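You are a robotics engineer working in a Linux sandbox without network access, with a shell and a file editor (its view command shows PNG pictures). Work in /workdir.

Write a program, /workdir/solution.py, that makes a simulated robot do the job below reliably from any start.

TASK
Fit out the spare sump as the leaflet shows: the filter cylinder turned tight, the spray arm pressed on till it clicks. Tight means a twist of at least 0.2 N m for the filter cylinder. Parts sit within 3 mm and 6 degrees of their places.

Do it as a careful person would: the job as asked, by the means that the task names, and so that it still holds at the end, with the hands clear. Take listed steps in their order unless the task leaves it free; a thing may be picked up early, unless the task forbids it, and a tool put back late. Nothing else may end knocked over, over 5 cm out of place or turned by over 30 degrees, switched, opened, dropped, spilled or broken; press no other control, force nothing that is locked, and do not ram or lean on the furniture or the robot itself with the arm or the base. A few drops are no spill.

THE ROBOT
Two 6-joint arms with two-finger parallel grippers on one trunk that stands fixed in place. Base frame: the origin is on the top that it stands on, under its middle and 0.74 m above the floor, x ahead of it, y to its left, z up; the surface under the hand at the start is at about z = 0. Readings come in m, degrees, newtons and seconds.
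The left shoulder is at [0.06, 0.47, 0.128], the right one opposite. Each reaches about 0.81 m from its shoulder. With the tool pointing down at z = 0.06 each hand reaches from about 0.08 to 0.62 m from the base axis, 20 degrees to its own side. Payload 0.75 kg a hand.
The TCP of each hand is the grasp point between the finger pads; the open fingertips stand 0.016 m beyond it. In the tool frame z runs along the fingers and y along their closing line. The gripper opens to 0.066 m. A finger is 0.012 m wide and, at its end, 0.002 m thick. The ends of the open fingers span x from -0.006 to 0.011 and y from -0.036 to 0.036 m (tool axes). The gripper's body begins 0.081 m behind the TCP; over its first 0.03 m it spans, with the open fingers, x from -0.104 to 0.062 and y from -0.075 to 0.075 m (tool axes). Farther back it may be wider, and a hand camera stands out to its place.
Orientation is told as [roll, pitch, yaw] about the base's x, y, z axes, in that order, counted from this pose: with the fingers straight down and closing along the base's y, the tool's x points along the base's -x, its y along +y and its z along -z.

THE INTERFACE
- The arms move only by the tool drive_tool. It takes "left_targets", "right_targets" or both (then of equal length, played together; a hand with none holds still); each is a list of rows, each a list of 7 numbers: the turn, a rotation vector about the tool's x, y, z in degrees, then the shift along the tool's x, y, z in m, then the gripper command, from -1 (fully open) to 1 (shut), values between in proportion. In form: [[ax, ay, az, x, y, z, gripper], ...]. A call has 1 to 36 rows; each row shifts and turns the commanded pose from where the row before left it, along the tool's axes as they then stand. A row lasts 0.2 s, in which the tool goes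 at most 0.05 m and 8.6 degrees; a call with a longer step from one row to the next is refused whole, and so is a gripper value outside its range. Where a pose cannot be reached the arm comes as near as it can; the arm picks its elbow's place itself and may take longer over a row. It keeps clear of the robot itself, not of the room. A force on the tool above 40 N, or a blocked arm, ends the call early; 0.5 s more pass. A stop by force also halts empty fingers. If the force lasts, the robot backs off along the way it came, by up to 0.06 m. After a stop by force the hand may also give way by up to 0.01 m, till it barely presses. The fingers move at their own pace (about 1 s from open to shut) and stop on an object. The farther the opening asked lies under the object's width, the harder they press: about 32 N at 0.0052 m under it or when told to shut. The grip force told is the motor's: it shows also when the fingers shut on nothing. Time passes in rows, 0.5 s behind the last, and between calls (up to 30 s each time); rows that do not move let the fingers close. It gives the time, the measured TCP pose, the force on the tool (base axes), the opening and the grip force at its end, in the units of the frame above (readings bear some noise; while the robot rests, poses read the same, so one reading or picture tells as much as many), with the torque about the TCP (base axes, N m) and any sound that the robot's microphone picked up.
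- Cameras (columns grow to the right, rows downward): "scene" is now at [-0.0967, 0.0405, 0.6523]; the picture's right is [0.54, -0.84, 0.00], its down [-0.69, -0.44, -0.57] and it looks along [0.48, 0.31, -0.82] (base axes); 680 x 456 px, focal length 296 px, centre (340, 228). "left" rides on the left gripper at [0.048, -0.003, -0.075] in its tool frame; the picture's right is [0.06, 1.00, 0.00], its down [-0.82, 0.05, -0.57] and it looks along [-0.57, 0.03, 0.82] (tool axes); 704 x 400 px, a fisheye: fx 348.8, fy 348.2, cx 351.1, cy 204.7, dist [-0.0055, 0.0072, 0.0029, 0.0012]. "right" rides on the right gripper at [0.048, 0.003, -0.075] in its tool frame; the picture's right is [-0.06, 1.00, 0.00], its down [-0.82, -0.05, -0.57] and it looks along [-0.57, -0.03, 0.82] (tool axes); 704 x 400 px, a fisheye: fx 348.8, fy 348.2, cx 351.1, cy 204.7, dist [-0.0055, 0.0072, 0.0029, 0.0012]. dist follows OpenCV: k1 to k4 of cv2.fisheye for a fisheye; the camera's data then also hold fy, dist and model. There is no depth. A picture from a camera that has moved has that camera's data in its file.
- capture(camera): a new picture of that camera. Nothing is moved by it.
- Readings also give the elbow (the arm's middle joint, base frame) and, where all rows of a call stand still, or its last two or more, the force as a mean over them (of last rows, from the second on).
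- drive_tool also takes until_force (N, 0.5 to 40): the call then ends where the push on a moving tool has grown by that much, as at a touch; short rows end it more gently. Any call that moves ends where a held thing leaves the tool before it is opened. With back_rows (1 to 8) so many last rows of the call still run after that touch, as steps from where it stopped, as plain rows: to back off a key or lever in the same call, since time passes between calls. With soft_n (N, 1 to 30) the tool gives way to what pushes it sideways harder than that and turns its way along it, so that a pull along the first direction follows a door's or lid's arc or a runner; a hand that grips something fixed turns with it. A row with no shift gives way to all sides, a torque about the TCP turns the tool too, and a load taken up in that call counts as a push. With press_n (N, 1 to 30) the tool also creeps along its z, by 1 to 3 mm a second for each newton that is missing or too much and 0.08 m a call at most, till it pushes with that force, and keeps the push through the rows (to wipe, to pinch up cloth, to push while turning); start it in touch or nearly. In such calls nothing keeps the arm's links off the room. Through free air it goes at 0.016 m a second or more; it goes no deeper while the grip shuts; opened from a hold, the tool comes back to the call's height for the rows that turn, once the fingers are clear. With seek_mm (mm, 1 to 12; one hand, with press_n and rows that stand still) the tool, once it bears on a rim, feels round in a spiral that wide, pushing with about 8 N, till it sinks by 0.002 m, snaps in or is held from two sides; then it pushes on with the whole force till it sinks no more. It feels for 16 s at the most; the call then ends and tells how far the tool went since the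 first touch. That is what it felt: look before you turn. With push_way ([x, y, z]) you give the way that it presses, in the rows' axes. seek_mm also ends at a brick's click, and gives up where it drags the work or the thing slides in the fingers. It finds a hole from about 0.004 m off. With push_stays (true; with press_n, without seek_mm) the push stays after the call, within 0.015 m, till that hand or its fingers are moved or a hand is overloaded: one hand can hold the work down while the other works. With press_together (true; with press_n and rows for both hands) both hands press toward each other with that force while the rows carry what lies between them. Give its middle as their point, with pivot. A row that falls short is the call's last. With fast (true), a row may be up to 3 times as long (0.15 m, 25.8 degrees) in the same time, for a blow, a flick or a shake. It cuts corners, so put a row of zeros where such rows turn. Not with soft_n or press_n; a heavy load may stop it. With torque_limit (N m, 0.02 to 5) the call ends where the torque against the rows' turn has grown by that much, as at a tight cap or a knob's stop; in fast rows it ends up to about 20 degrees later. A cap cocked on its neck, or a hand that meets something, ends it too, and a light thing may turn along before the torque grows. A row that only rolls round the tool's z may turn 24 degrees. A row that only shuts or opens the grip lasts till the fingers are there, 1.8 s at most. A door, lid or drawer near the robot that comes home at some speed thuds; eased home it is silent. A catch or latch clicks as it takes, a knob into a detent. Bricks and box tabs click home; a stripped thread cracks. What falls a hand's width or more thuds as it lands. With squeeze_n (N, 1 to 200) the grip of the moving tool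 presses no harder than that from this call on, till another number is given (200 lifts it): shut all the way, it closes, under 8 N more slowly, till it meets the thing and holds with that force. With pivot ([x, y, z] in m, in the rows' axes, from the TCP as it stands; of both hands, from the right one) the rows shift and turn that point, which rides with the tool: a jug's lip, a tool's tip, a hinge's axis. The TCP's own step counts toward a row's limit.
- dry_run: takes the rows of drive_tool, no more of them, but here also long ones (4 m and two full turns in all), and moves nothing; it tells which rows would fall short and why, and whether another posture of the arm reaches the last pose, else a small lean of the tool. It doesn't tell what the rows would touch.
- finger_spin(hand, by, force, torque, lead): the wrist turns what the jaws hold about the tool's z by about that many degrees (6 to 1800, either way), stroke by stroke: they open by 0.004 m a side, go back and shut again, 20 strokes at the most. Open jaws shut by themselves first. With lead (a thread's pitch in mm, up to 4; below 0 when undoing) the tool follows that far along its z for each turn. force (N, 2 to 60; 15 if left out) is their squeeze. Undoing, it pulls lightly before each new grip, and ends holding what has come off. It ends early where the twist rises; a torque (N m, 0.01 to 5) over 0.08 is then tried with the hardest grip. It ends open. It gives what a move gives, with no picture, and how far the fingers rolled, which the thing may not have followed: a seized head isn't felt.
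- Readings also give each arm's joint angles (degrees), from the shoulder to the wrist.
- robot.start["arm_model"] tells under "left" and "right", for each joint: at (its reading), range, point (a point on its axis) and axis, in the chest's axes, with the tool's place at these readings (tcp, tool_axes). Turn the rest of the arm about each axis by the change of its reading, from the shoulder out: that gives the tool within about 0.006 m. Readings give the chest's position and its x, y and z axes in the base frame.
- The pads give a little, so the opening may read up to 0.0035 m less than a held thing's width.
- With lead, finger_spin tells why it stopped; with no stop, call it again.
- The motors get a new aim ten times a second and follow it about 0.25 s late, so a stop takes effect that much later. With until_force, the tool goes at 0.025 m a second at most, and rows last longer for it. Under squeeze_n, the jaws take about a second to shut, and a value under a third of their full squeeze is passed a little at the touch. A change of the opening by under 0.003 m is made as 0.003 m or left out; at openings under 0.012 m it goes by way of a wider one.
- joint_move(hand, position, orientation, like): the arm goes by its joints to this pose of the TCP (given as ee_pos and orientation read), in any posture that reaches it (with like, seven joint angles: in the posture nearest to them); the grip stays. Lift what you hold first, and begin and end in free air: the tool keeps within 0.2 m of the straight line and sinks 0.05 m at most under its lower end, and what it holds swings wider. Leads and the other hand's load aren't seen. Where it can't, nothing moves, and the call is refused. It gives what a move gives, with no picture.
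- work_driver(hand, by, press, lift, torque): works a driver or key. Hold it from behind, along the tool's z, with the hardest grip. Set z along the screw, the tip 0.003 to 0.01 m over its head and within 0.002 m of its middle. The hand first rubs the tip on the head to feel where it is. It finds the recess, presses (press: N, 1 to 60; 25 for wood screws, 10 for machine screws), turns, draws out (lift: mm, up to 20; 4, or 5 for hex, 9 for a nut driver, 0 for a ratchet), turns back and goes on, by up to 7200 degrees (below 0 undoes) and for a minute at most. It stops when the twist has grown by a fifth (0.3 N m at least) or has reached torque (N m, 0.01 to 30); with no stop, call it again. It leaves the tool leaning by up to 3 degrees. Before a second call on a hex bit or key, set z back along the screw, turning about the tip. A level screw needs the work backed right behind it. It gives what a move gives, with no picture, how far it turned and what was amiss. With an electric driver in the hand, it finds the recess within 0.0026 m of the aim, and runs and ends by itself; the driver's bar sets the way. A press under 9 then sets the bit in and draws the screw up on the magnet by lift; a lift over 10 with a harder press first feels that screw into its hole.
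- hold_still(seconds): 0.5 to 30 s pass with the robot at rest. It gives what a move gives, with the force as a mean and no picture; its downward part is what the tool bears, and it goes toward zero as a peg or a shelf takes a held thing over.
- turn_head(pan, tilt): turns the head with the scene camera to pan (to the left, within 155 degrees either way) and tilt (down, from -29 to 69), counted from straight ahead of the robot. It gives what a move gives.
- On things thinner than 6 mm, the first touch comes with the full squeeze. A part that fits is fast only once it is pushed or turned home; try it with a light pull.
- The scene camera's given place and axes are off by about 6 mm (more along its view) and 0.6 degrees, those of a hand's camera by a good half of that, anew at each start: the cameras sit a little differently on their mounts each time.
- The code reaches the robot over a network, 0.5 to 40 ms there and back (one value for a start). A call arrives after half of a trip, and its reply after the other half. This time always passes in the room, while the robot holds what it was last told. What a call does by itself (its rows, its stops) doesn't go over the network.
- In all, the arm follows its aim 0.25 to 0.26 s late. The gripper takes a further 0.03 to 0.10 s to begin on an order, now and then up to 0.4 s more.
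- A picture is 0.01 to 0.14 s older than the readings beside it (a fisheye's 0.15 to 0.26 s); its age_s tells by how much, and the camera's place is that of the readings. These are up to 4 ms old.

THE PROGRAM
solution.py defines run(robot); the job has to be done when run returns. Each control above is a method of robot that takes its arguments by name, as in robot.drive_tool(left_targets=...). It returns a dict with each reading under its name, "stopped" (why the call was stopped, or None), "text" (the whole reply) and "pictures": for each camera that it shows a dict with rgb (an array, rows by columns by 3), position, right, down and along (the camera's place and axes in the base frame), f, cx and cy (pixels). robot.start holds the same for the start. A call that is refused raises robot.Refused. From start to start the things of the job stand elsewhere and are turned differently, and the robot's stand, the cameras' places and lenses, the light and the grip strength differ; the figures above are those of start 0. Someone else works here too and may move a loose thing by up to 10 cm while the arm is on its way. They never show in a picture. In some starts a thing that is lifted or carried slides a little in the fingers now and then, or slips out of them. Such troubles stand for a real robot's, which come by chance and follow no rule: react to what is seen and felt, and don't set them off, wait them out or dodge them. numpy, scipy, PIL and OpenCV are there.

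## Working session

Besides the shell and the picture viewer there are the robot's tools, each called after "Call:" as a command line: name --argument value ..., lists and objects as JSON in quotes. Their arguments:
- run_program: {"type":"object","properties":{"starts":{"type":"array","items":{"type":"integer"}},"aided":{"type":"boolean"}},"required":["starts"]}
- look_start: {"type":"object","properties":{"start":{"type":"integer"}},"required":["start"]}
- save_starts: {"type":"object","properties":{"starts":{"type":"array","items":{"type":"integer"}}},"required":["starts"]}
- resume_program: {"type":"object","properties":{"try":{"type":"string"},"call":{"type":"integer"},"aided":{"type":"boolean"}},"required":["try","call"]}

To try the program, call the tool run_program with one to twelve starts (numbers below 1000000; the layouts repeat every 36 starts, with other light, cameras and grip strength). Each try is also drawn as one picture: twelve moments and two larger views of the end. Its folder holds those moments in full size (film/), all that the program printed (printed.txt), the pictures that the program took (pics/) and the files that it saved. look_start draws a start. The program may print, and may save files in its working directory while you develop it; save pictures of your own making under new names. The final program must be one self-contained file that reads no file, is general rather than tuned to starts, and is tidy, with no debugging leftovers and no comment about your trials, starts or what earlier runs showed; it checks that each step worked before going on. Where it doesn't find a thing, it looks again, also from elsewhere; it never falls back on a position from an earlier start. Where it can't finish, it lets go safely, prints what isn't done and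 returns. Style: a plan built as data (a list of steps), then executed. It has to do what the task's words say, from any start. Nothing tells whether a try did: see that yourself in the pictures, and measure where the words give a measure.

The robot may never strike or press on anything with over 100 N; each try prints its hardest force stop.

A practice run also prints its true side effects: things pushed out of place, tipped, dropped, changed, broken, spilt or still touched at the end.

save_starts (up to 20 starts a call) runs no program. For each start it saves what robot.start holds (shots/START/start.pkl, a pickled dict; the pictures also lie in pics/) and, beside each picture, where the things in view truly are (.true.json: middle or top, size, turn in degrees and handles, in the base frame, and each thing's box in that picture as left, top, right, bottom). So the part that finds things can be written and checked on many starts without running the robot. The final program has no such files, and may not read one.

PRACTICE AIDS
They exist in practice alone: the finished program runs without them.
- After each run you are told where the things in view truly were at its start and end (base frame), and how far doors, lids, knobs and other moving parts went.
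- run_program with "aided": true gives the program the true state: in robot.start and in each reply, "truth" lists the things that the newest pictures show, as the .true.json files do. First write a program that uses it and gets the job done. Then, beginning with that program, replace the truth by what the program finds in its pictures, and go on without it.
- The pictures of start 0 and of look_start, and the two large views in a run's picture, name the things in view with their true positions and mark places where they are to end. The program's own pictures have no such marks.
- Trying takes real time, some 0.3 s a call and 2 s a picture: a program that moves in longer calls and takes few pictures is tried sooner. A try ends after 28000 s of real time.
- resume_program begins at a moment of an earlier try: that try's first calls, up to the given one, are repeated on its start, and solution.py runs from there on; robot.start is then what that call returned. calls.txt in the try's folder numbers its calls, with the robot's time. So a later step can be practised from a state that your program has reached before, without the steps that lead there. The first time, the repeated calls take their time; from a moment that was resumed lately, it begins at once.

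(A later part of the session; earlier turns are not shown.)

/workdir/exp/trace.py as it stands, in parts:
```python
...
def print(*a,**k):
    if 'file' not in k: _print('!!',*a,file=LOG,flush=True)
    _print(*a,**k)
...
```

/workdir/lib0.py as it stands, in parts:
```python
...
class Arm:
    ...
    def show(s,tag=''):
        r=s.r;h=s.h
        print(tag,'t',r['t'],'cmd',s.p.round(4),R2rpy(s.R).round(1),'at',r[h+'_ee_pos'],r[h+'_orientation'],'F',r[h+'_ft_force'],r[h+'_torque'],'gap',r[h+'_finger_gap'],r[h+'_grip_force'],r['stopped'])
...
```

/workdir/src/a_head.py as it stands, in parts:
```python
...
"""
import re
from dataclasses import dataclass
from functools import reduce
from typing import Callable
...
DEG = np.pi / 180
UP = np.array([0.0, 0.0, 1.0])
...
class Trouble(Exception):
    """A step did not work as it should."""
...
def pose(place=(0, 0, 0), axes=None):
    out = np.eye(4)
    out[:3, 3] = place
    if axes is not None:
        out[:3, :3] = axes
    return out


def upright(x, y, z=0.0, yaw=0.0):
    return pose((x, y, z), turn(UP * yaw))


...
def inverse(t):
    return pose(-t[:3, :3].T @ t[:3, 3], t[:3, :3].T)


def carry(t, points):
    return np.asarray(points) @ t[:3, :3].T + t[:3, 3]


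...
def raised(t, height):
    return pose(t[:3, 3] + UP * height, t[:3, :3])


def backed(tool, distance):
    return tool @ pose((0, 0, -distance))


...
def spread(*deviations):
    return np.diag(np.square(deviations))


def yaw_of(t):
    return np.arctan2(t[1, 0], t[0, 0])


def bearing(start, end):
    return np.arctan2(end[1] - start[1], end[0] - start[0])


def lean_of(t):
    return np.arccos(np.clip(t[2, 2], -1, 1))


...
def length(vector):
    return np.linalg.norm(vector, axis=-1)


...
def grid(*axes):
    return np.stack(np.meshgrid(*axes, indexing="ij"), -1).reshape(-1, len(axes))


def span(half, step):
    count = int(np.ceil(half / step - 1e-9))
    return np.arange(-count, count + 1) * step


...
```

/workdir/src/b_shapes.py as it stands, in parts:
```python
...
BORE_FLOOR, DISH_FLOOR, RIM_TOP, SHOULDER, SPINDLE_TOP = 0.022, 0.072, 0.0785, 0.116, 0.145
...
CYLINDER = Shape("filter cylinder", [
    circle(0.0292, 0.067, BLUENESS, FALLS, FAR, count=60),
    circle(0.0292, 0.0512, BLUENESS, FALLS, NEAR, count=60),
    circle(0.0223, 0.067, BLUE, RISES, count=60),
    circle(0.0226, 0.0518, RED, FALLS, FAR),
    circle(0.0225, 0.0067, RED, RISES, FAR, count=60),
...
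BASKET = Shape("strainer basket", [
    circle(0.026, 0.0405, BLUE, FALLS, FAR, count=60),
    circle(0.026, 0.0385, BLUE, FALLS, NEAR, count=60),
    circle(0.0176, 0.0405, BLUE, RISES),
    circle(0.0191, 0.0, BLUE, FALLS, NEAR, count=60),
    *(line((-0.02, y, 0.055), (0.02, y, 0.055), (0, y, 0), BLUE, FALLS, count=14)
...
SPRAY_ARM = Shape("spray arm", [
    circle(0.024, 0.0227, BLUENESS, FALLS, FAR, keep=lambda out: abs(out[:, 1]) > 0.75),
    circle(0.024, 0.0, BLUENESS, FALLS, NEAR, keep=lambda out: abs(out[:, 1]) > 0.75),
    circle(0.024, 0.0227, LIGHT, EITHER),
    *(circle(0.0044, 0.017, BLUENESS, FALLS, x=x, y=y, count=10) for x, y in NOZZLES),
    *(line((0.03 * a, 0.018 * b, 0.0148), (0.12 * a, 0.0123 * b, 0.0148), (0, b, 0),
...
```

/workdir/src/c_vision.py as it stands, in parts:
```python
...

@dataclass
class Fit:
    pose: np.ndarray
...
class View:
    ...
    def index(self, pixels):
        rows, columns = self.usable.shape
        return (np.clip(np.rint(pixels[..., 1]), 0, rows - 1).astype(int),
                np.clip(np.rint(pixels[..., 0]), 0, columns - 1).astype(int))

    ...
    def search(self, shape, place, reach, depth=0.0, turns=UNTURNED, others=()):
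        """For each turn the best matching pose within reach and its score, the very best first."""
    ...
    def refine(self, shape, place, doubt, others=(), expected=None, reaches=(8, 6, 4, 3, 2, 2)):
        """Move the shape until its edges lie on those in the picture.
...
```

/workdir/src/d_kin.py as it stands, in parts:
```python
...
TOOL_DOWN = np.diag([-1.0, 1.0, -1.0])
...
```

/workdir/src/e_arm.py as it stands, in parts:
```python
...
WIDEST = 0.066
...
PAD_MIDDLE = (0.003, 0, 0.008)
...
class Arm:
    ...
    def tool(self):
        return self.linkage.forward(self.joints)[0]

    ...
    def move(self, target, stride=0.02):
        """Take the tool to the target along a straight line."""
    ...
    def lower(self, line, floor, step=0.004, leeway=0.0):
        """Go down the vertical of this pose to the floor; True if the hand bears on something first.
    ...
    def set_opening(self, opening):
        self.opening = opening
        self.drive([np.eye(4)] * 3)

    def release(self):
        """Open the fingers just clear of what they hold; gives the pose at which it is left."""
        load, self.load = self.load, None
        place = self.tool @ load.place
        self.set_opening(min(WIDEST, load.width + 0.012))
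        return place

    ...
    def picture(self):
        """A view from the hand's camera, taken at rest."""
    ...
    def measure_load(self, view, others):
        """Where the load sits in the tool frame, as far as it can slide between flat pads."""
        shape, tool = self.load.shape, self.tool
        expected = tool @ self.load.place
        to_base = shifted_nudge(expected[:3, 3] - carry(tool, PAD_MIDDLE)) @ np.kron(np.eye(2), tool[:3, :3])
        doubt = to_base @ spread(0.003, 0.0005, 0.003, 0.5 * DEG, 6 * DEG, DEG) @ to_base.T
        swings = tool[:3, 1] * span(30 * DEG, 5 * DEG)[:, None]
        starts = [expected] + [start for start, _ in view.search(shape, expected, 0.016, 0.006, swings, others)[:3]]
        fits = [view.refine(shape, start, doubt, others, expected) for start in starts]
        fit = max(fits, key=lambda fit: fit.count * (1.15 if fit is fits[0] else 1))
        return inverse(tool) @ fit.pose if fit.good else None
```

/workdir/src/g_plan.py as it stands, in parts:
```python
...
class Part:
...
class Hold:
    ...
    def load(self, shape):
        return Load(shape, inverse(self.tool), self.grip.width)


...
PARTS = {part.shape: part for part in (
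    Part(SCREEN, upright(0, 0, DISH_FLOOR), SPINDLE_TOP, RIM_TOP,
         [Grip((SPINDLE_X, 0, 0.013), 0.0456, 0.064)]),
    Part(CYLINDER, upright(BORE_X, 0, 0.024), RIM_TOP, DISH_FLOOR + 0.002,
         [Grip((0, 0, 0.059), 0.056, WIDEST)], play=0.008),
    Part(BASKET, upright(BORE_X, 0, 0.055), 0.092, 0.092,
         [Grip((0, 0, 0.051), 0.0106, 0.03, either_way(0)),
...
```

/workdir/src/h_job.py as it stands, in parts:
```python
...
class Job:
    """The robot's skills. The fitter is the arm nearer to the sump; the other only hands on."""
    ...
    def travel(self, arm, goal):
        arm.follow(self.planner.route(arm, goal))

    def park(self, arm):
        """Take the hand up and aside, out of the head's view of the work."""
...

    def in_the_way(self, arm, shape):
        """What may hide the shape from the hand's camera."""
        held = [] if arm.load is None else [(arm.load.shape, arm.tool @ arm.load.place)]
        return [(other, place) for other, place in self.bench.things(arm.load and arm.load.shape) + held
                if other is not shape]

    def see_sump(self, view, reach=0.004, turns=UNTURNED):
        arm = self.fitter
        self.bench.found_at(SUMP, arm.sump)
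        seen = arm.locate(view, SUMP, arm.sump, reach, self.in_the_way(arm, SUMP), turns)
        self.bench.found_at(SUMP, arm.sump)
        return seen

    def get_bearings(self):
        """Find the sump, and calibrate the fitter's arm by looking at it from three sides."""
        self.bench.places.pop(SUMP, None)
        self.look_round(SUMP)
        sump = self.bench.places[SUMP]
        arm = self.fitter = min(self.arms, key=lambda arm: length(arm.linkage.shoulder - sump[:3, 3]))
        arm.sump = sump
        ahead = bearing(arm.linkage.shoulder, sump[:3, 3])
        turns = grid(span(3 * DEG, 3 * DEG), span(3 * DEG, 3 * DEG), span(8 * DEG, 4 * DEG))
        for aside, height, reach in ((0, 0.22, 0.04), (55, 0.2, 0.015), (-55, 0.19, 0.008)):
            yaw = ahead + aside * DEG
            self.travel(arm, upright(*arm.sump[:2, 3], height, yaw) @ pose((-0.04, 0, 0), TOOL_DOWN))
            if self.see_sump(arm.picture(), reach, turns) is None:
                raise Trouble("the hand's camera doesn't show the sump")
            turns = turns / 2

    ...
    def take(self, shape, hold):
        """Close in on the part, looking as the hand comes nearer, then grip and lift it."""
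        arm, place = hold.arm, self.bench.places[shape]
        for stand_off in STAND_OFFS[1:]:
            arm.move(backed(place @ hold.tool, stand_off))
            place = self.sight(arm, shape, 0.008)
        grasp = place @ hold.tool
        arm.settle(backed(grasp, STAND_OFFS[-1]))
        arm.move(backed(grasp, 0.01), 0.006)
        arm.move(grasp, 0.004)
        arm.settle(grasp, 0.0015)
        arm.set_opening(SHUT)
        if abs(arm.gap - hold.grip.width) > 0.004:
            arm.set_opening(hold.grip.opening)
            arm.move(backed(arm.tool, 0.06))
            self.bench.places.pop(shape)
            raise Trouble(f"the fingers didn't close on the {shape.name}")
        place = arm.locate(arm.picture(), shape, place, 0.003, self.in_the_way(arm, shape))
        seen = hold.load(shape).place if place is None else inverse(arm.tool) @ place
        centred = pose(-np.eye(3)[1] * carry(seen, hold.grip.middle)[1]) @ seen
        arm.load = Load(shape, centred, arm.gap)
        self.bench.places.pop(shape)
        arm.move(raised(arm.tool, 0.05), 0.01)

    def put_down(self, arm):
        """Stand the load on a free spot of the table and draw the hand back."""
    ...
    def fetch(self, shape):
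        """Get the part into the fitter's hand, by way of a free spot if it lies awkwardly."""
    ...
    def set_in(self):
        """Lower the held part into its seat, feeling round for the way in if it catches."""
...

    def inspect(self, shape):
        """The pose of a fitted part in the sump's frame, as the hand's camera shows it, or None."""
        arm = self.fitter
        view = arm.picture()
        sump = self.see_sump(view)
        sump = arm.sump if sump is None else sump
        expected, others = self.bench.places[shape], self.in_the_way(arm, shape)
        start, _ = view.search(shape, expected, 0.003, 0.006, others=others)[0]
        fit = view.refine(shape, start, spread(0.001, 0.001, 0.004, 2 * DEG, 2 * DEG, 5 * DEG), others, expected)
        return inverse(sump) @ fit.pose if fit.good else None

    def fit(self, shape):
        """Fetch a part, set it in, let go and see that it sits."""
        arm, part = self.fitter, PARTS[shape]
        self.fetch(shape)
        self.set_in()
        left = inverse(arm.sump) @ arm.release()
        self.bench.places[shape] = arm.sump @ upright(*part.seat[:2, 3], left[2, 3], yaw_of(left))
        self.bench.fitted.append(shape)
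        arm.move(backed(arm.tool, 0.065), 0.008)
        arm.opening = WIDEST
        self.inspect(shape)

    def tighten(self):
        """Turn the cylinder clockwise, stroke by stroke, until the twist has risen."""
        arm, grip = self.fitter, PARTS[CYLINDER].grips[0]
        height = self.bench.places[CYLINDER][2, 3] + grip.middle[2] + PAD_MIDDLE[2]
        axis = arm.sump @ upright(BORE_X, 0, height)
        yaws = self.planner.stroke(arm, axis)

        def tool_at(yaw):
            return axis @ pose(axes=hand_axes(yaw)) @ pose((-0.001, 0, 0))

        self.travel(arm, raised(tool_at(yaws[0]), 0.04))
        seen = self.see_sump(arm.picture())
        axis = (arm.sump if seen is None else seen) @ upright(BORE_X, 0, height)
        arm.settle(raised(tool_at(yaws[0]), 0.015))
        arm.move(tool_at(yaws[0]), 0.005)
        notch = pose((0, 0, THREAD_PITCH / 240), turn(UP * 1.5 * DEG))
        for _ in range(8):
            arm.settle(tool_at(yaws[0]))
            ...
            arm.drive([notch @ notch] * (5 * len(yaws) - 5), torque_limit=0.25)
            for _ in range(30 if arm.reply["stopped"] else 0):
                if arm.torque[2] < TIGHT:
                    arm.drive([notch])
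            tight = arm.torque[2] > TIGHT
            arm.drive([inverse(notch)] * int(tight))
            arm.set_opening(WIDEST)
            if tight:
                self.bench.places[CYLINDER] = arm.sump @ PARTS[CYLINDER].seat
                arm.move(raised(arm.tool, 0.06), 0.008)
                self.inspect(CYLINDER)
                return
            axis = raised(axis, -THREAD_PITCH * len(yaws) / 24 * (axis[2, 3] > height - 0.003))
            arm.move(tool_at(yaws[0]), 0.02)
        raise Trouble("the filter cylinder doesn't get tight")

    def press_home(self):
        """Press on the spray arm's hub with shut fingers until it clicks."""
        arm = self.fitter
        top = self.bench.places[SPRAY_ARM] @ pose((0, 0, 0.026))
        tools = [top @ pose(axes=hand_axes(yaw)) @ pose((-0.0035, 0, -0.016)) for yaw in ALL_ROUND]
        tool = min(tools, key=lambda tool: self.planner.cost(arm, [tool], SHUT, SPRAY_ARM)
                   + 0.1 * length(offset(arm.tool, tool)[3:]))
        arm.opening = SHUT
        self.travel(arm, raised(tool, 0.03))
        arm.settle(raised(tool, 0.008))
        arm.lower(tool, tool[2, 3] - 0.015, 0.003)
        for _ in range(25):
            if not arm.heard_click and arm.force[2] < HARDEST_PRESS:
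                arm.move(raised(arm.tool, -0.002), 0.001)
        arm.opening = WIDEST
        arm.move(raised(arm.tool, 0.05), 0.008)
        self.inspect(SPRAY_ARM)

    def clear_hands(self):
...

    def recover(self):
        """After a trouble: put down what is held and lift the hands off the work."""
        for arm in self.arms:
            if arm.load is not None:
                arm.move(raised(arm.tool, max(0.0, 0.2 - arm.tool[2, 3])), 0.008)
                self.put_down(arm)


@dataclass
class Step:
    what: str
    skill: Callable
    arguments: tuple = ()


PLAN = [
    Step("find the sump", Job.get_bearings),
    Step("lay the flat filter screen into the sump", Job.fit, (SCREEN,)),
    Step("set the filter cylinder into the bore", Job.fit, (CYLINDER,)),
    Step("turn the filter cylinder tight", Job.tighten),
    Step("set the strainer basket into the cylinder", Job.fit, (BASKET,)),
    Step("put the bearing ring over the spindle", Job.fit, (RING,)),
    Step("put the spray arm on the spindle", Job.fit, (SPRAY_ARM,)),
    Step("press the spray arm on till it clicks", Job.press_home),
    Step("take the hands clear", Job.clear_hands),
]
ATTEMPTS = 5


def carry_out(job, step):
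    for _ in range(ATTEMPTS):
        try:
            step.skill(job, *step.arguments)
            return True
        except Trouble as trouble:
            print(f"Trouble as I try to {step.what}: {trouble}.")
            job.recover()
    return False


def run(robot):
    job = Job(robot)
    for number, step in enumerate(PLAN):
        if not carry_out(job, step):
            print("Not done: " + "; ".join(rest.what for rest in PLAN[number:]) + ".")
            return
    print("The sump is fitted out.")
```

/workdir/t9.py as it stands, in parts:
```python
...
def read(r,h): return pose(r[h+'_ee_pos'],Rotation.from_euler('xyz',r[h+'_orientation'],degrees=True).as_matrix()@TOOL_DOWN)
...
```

View /workdir/v/a.png

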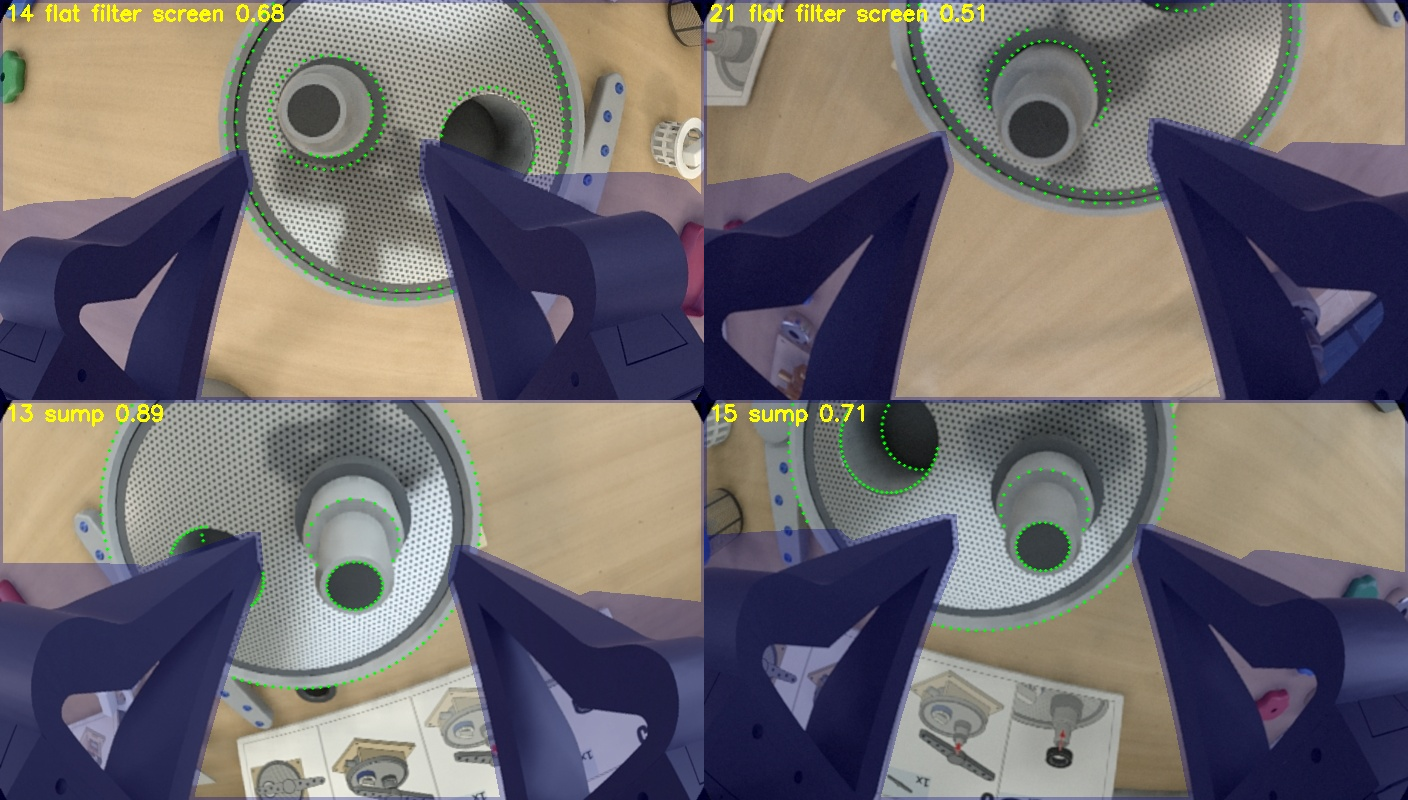

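```bash
cd /workdir && cp -r src src_021 && python3 - <<'E'
import re
def sub(f,a,b,n=1):
    s=open(f).read(); assert s.count(a)>=1,(f,a); open(f,'w').write(s.replace(a,b,n))
open('src/c_vision.py','a').write('''    def confirm(self, shape, expected, rivals, doubt, others):
        """The pose fitted from the expected one, unless a rival start fits clearly better."""
        starts = [expected] + [start for start, _ in rivals[:3]]
        fits = [self.refine(shape, start, doubt, others, expected) for start in starts]
        fit = max(fits, key=lambda fit: fit.count * (1.15 if fit is fits[0] else 1))
        return fit.pose if fit.good else None
''')
sub('src/e_arm.py','''        starts = [expected] + [start for start, _ in view.search(shape, expected, 0.016, 0.006, swings, others)[:3]]
        fits = [view.refine(shape, start, doubt, others, expected) for start in starts]
        fit = max(fits, key=lambda fit: fit.count * (1.15 if fit is fits[0] else 1))
        return inverse(tool) @ fit.pose if fit.good else None
''','''        rivals = view.search(shape, expected, 0.016, 0.006, swings, others)
        seen = view.confirm(shape, expected, rivals, doubt, others)
        return None if seen is None else inverse(tool) @ seen
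''')
s=open('src/h_job.py').read()
a=s.index('    def inspect(self'); b=s.index('    def tighten(')
s=s[:a]+'''    def inspect(self, shape):
        """Where a part that was set in stands, in the sump's frame; None if it doesn't show."""
        arm = self.fitter
        view = arm.picture()
        sump = self.see_sump(view)
        sump = arm.sump if sump is None else sump
        expected = sump @ inverse(arm.sump) @ self.bench.places[shape]
        others = self.in_the_way(arm, shape)
        leans = grid(span(8 * DEG, 8 * DEG), span(8 * DEG, 8 * DEG), [0.0])
        rivals = view.search(shape, expected, 0.006, 0.018, leans, others)
        doubt = spread(0.002, 0.002, 0.005, 3 * DEG, 3 * DEG, 5 * DEG)
        seen = view.confirm(shape, expected, rivals, doubt, others)
        return None if seen is None else inverse(sump) @ seen

    def check_seat(self, shape, highest):
        """See, from other sides too if need be, that a part sits at most this high over its seat."""
        arm, seat = self.fitter, PARTS[shape].seat
        seen = None
        for aside in (None, 50 * DEG, -50 * DEG):
            if aside is not None:
                self.look_down(carry(arm.sump @ seat, UP * (shape.height + 0.08)), aside)
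            found = self.inspect(shape)
            if found is not None:
                seen, miss = found, found[:3, 3] - seat[:3, 3]
                if length(miss[:2]) < 0.0025 and miss[2] < highest and lean_of(seen) < 4 * DEG:
                    return
        self.bench.fitted.remove(shape)
        self.bench.places.pop(shape)
        if seen is not None:
            self.bench.places[shape] = arm.sump @ seen
        raise Trouble(f"the {shape.name} doesn't sit in its place")

    def fit(self, shape):
        """Fetch a part, set it in, let go and see that it sits."""
        arm, part = self.fitter, PARTS[shape]
        if shape in self.bench.fitted:
            return
        self.fetch(shape)
        self.set_in()
        left = inverse(arm.sump) @ arm.release()
        self.bench.places[shape] = arm.sump @ part.seat @ upright(0, 0, 0, yaw_of(left))
        self.bench.fitted.append(shape)
        arm.move(backed(arm.tool, 0.065), 0.008)
        arm.opening = WIDEST
        self.check_seat(shape, part.play)

'''+s[b:]
s=s.replace('''        arm, grip = self.fitter, PARTS[CYLINDER].grips[0]
        height = self.bench.places[CYLINDER][2, 3] + grip.middle[2] + PAD_MIDDLE[2]
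''','''        self.fit(CYLINDER)
        arm, grip = self.fitter, PARTS[CYLINDER].grips[0]
        height = self.bench.places[CYLINDER][2, 3] + 0.002 + grip.middle[2] + PAD_MIDDLE[2]
''')
s=s.replace('''                self.bench.places[CYLINDER] = arm.sump @ PARTS[CYLINDER].seat
                arm.move(raised(arm.tool, 0.06), 0.008)
                self.inspect(CYLINDER)
''','''                arm.move(raised(arm.tool, 0.06), 0.008)
                self.check_seat(CYLINDER, 0.0015)
''')
s=s.replace('''        arm = self.fitter
        top = self.bench.places[SPRAY_ARM] @ pose((0, 0, 0.026))''','''        self.fit(SPRAY_ARM)
        arm = self.fitter
        top = self.bench.places[SPRAY_ARM] @ pose((0, 0, 0.026))''')
s=s.replace('''        self.inspect(SPRAY_ARM)
''','''        self.check_seat(SPRAY_ARM, 0.002)
        if not arm.heard_click:
            raise Trouble("no click was heard")
''')
s=s.replace('''        ahead = bearing(arm.linkage.shoulder, sump[:3, 3])
''','')
s=s.replace('''            yaw = ahead + aside * DEG
            self.travel(arm, upright(*arm.sump[:2, 3], height, yaw) @ pose((-0.04, 0, 0), TOOL_DOWN))
''','''            self.look_down(arm.sump[:3, 3] + UP * height, aside * DEG)
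''')
s=s.replace('''    def in_the_way(self''','''    def look_down(self, point, aside):
        """Bring the fitter's camera over the point, the hand turned this far from straight out."""
        arm = self.fitter
        yaw = bearing(arm.linkage.shoulder, point) + aside
        self.travel(arm, upright(*point, yaw) @ pose((-0.04, 0, 0), TOOL_DOWN))

    def in_the_way(self''')
s=s.replace('''        self.bench.places.pop(shape)
        arm.move(raised(arm.tool, 0.05), 0.01)
''','''        self.bench.places.pop(shape)
        foot = (arm.tool @ centred)[2, 3]
        lift = 0.05 if foot < 0.015 else PARTS[shape].clear + 0.015 - foot
        arm.move(raised(arm.tool, max(lift, 0.03)), 0.01)
''')
s=s.replace('''        self.fetch(shape)
        self.set_in()
''','''        self.fetch(shape)
        arm.heard_click = False
        self.set_in()
''')
a=s.index('    def recover(self'); b=s.index('@dataclass\nclass Step')
s=s[:a]+'''    def recover(self):
        """After a trouble: lift the hands off the work and put down what they hold."""
        for arm in self.arms:
            if arm.load is not None:
                foot = (arm.tool @ arm.load.place)[2, 3]
                arm.move(raised(arm.tool, max(0.0, SPINDLE_TOP + 0.015 - foot)), 0.008)
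                self.put_down(arm)
            elif arm.tool[2, 3] < 0.2:
                arm.set_opening(min(WIDEST, arm.gap + 0.012))
                arm.move(raised(arm.tool, min(0.06, 0.21 - arm.tool[2, 3])), 0.008)

    def give_up(self):
        """Let go of anything still held, as low as it goes, and take the hands clear."""
        for arm in self.arms:
            if arm.load is not None:
                with suppress(Trouble, self.robot.Refused):
                    arm.lower(arm.tool, 0.01)
                with suppress(Trouble, self.robot.Refused):
                    arm.release()
                    arm.move(raised(arm.tool, 0.06), 0.008)
            with suppress(Trouble, self.robot.Refused):
                self.park(arm)


'''+s[b:]
a=s.index('def carry_out(')
s=s[:a]+'''def carry_out(job, step):
    """Try a step until it works; False if it never does."""
    for attempt in range(ATTEMPTS):
        try:
            if attempt:
                job.recover()
            step.skill(job, *step.arguments)
            return True
        except (Trouble, job.robot.Refused) as trouble:
            print(f"Trouble as I try to {step.what}: {trouble}.")
    return False


def run(robot):
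    job = Job(robot)
    for number, step in enumerate(PLAN):
        if not carry_out(job, step):
            job.give_up()
            print("Not done: " + "; ".join(rest.what for rest in PLAN[number:]) + ".")
            return
    print("The sump is fitted out.")
'''
s=s.replace("ATTEMPTS = 5","ATTEMPTS = 7")
open('src/h_job.py','w').write(s)
sub('src/a_head.py','import re\n','import re\nfrom contextlib import suppress\n')
sub('src/g_plan.py',"play=0.008),\n    Part(BASKET","play=0.006),\n    Part(BASKET")
E
sed -n 160,175p src/c_vision.py; python3 mk.py z exp/trace.py; python3 -c "import solution" ; cat mk.py; python3 tab.py | head -40
```

```text
                place = nudged(place, np.linalg.solve(information + stiffness, pull))
        tolerance = max(1.0, 0.0005 * np.median(length(slope[:, :3])))
        matched = (abs(miss) < tolerance) & (trust > 0.1)
        signed = edges["sign"] != EITHER
        return Fit(place, information, matched[signed].sum() / max(signed.sum(), 1), matched.sum())


    def confirm(self, shape, expected, rivals, doubt, others):
        """The pose fitted from the expected one, unless a rival start fits clearly better."""
        starts = [expected] + [start for start, _ in rivals[:3]]
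        fits = [self.refine(shape, start, doubt, others, expected) for start in starts]
        fit = max(fits, key=lambda fit: fit.count * (1.15 if fit is fits[0] else 1))
        return fit.pose if fit.good else None
# usage: python3 mk.py [last module letter] [experiment file]  -> solution.py
import sys,glob
last=sys.argv[1] if len(sys.argv)>1 else 'z'
t=''.join(open(f).read().rstrip('\n')+'\n\n\n' for f in sorted(glob.glob(f'/workdir/src/[a-{last}]*.py'))).rstrip('\n')+'\n'
for f in sys.argv[2:]: t+='\n\n'+open(f).read()
open('/workdir/solution.py','w').write(t)
  0 flat(0.365,+0.446, -46,t0) beari(0.476,+0.161, +89,t0) strai(0.378,-0.022, -45,t0) short(0.370,+0.082,  +2,t0) filte(0.479,-0.026,+172,t0) 
      L [0.3223, 0.313, 0.2766] R [0.2856, -0.0339, 0.2744] [32.6, 55.3] [-0.0967  0.0405  0.6523] [[0.619, 0.235, 0.133], [0.514, -0.305, 0.133]]
  1 flat(0.282,+0.163,+165,t0) beari(0.410,-0.323, +38,t0) strai(0.122,-0.317, +25,t0) short(0.228,-0.214,  -3,t0) filte(0.448,-0.149, -44,t0) 
      L [0.3004, 0.4693, 0.324] R [0.3121, -0.4186, 0.3304] [5.1, 58.2] [-0.0885  0.0063  0.6487] [[0.514, -0.605, 0.133]]
  2 flat(0.289,+0.066,+171,t0) beari(0.275,-0.395, -15,t0) strai(0.365,-0.492, -73,t0) short(0.360,-0.323,  -1,t0) filte(0.450,-0.415, -75,t0) 
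      L [0.3962, 0.4691, 0.2998] R [0.3251, -0.4418, 0.3062] [-21.6, 50.4] [-0.0853 -0.0296  0.6591] [[0.618, 0.525, 0.133]]
  3 flat(0.372,+0.447,+175,t0) beari(0.355,-0.150,-166,t0) strai(0.339,-0.016,+159,t0) short(0.322,+0.076,  +5,t0) filte(0.428,-0.010, -87,t0) 
      L [0.2859, 0.2093, 0.309] R [0.2815, -0.0605, 0.2747] [17.3, 52.1] [-0.0849  0.0233  0.6568] [[0.514, -0.305, 0.133], [0.613, 0.209, 0.133]]
  4 flat(0.230,+0.144,+174,t0) beari(0.460,-0.205,+108,t0) strai(0.368,-0.377, +88,t0) short(0.308,-0.285,  +3,t0) filte(0.499,-0.323, -93,t0) 
      L [0.2997, 0.4699, 0.324] R [0.3199, -0.4057, 0.3363] [-14.4, 50.7] [-0.0825 -0.0199  0.6587] [[0.514, -0.605, 0.133]]
  5 flat(0.262,+0.464, -84,t0) beari(0.197,-0.030, -52,t0) strai(0.343,-0.022, +90,t0) short(0.360,+0.077,  -1,t0) filte(0.458,-0.034, +24,t0) 
      L [0.2938, 0.2992, 0.3527] R [0.3005, -0.4702, 0.3243] [26.7, 57.5] [-0.0951  0.0327  0.6497] [[0.514, -0.305, 0.133], [0.611, 0.23, 0.133]]
  6 flat(0.197,+0.176, -86,t0) beari(0.519,-0.326,+106,t0) strai(0.366,-0.386,-108,t0) short(0.290,-0.248,  +6,t0) filte(0.449,-0.144,+122,t0) 
      L [0.3958, 0.4698, 0.2692] R [0.407, -0.3928, 0.2761] [-5.8, 51.9] [-0.0816 -0.008   0.657 ] [[0.514, -0.605, 0.133]]
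  7 flat(0.349,+0.429,+158,t0) beari(0.425,-0.003,-114,t0) strai(0.151,-0.009,-154,t0) short(0.313,+0.076,  +2,t0) filte(0.334,-0.019, -95,t0) 
      L [0.3282, 0.2599, 0.2759] R [0.2856, -0.0352, 0.2771] [28.1, 56.1] [-0.0945  0.0349  0.6514] [[0.611, 0.253, 0.133], [0.514, -0.305, 0.133]]
  8 flat(0.169,+0.237, +34,t0) beari(0.467,-0.236, +26,t0) strai(0.207,-0.211, -44,t0) short(0.177,-0.083,  -3,t0) filte(0.368,-0.175,-168,t0) 
      L [0.2998, 0.471, 0.316] R [0.2911, -0.2014, 0.3216] [13.1, 68.0] [-0.1025  0.0133  0.6375] []
  9 flat(0.343,+0.130, -38,t0) beari(0.106,-0.219,+105,t0) strai(0.448,-0.308, +18,t0) short(0.360,-0.223,  -1,t0) filte(0.457,-0.138, +61,t0) 
      L [0.3958, 0.4689, 0.2705] R [0.2906, -0.3379, 0.2774] [0.9, 57.8] [-0.0877  0.0011  0.6492] [[0.618, 0.625, 0.133]]
 10 flat(0.338,+0.086, -66,t0) beari(0.418,-0.361, -20,t0) strai(0.325,-0.321, -57,t0) short(0.110,-0.200, -30,t0) filte(0.584,-0.359, -16,t0) 
      L [0.3958, 0.47, 0.2711] R [0.3036, -0.3809, 0.2773] [-10.7, 57.7] [-0.089  -0.0134  0.6493] [[0.618, 0.575, 0.133]]
 11 flat(0.330,+0.088, -62,t0) beari(0.258,-0.378,+155,t0) strai(0.373,-0.367, -52,t0) short(0.271,-0.270,  -4,t0) filte(0.499,-0.370, -99,t0) 
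      L [0.2999, 0.4703, 0.324] R [0.2581, -0.3301, 0.369] [-21.0, 58.5] [-0.092  -0.0262  0.646 ] [[0.618, 0.575, 0.133]]
 12 flat(0.355,+0.440,+124,t0) beari(0.293,-0.001, -13,t0) strai(0.381,-0.041, -79,t0) short(0.333,+0.072,-179,t0) filte(0.568,+0.004, +12,t0) 
      L [0.3341, 0.2526, 0.2762] R [0.3004, -0.4698, 0.3241] [33.4, 60.8] [-0.1027  0.0377  0.6455] [[0.602, 0.359, 0.133], [0.514, -0.305, 0.133]]
 13 flat(0.307,+0.179, +91,t0) beari(0.166,-0.354,-135,t0) strai(0.357,-0.332,-105,t0) short(0.297,-0.228,  -9,t0) filte(0.494,-0.329, +84,t0) 
      L [0.3004, 0.4701, 0.3241] R [0.2543, -0.333, 0.3706] [-14.8, 60.9] [-0.0938 -0.0176  0.6454] []
 14 flat(0.287,+0.153, -22,t0) beari(0.622,-0.327,+128,t0) strai(0.327,-0.318, -48,t0) short(0.197,-0.220,+172,t0) filte(0.423,-0.202, +96,t0) 
      L [0.3002, 0.4713, 0.3237] R [0.2874, -0.3042, 0.3547] [-15.9, 55.1] [-0.0875 -0.0207  0.6527] []
 15 flat(0.398,+0.466, -88,t0) beari(0.211,-0.012,-131,t0) strai(0.367,-0.056, -99,t0) short(0.358,+0.081,  +2,t0) filte(0.493,-0.031, +75,t0) 
      L [0.3572, 0.2778, 0.2756] R [0.2862, -0.0313, 0.2736] [21.0, 64.2] [-0.1     0.023   0.6416] [[0.616, 0.235, 0.133], [0.514, -0.305, 0.133]]
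 16 flat(0.397,+0.178, +92,t0) beari(0.353,-0.300,  +3,t0) strai(0.471,-0.200, +40,t0) short(0.242,-0.216,  -9,t0) filte(0.558,-0.340, -76,t0) 
      L [0.3958, 0.4686, 0.2699] R [0.3104, -0.2805, 0.2767] [-7.5, 62.0] [-0.0935 -0.0088  0.6441] [[0.619, 0.625, 0.133]]
 17 flat(0.365,+0.085,-164,t0) beari(0.174,-0.341, +91,t0) strai(0.447,-0.195,-153,t0) short(0.365,-0.276,  +1,t0) filte(0.555,-0.325,-108,t0) 
      L [0.3005, 0.4688, 0.3238] R [0.2919, -0.4282, 0.3532] [-28.2, 56.0] [-0.0945 -0.0352  0.6515] [[0.618, 0.575, 0.133]]
 18 flat(0.306,+0.460, -78,t0) beari(0.204,-0.044,  -1,t0) strai(0.336,-0.018, +78,t0) short(0.323,+0.073,  -3,t0) filte(0.418,-0.040, -99,t0) 
      L [0.3586, 0.3095, 0.2761] R [0.3004, -0.4703, 0.3242] [25.2, 50.6] [-0.0875  0.0341  0.6587] [[0.621, 0.228, 0.133], [0.514, -0.305, 0.133]]
 19 flat(0.353,+0.436,-112,t0) beari(0.136,+0.000,+140,t0) strai(0.351,-0.026,-133,t0) short(0.343,+0.079,  -3,t0) filte(0.443,-0.020, -79,t0) 
      L [0.3277, 0.2611, 0.2761] R [0.2853, -0.0359, 0.2742] [28.2, 55.7] [-0.0942  0.0353  0.6519] [[0.619, 0.235, 0.133], [0.514, -0.305, 0.133]]Exception ignored on flushing sys.stdout:
BrokenPipeError: [Errno 32] Broken pipe
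```

```bash
cd /workdir && python3 - <<'E'
s=open('src/c_vision.py').read().replace("matched.sum())\n\n\n    def confirm","matched.sum())\n\n    def confirm"); open('src/c_vision.py','w').write(s)
E
python3 mk.py z exp/trace.py; rm -f log.txt
```

```text
(no output)
```

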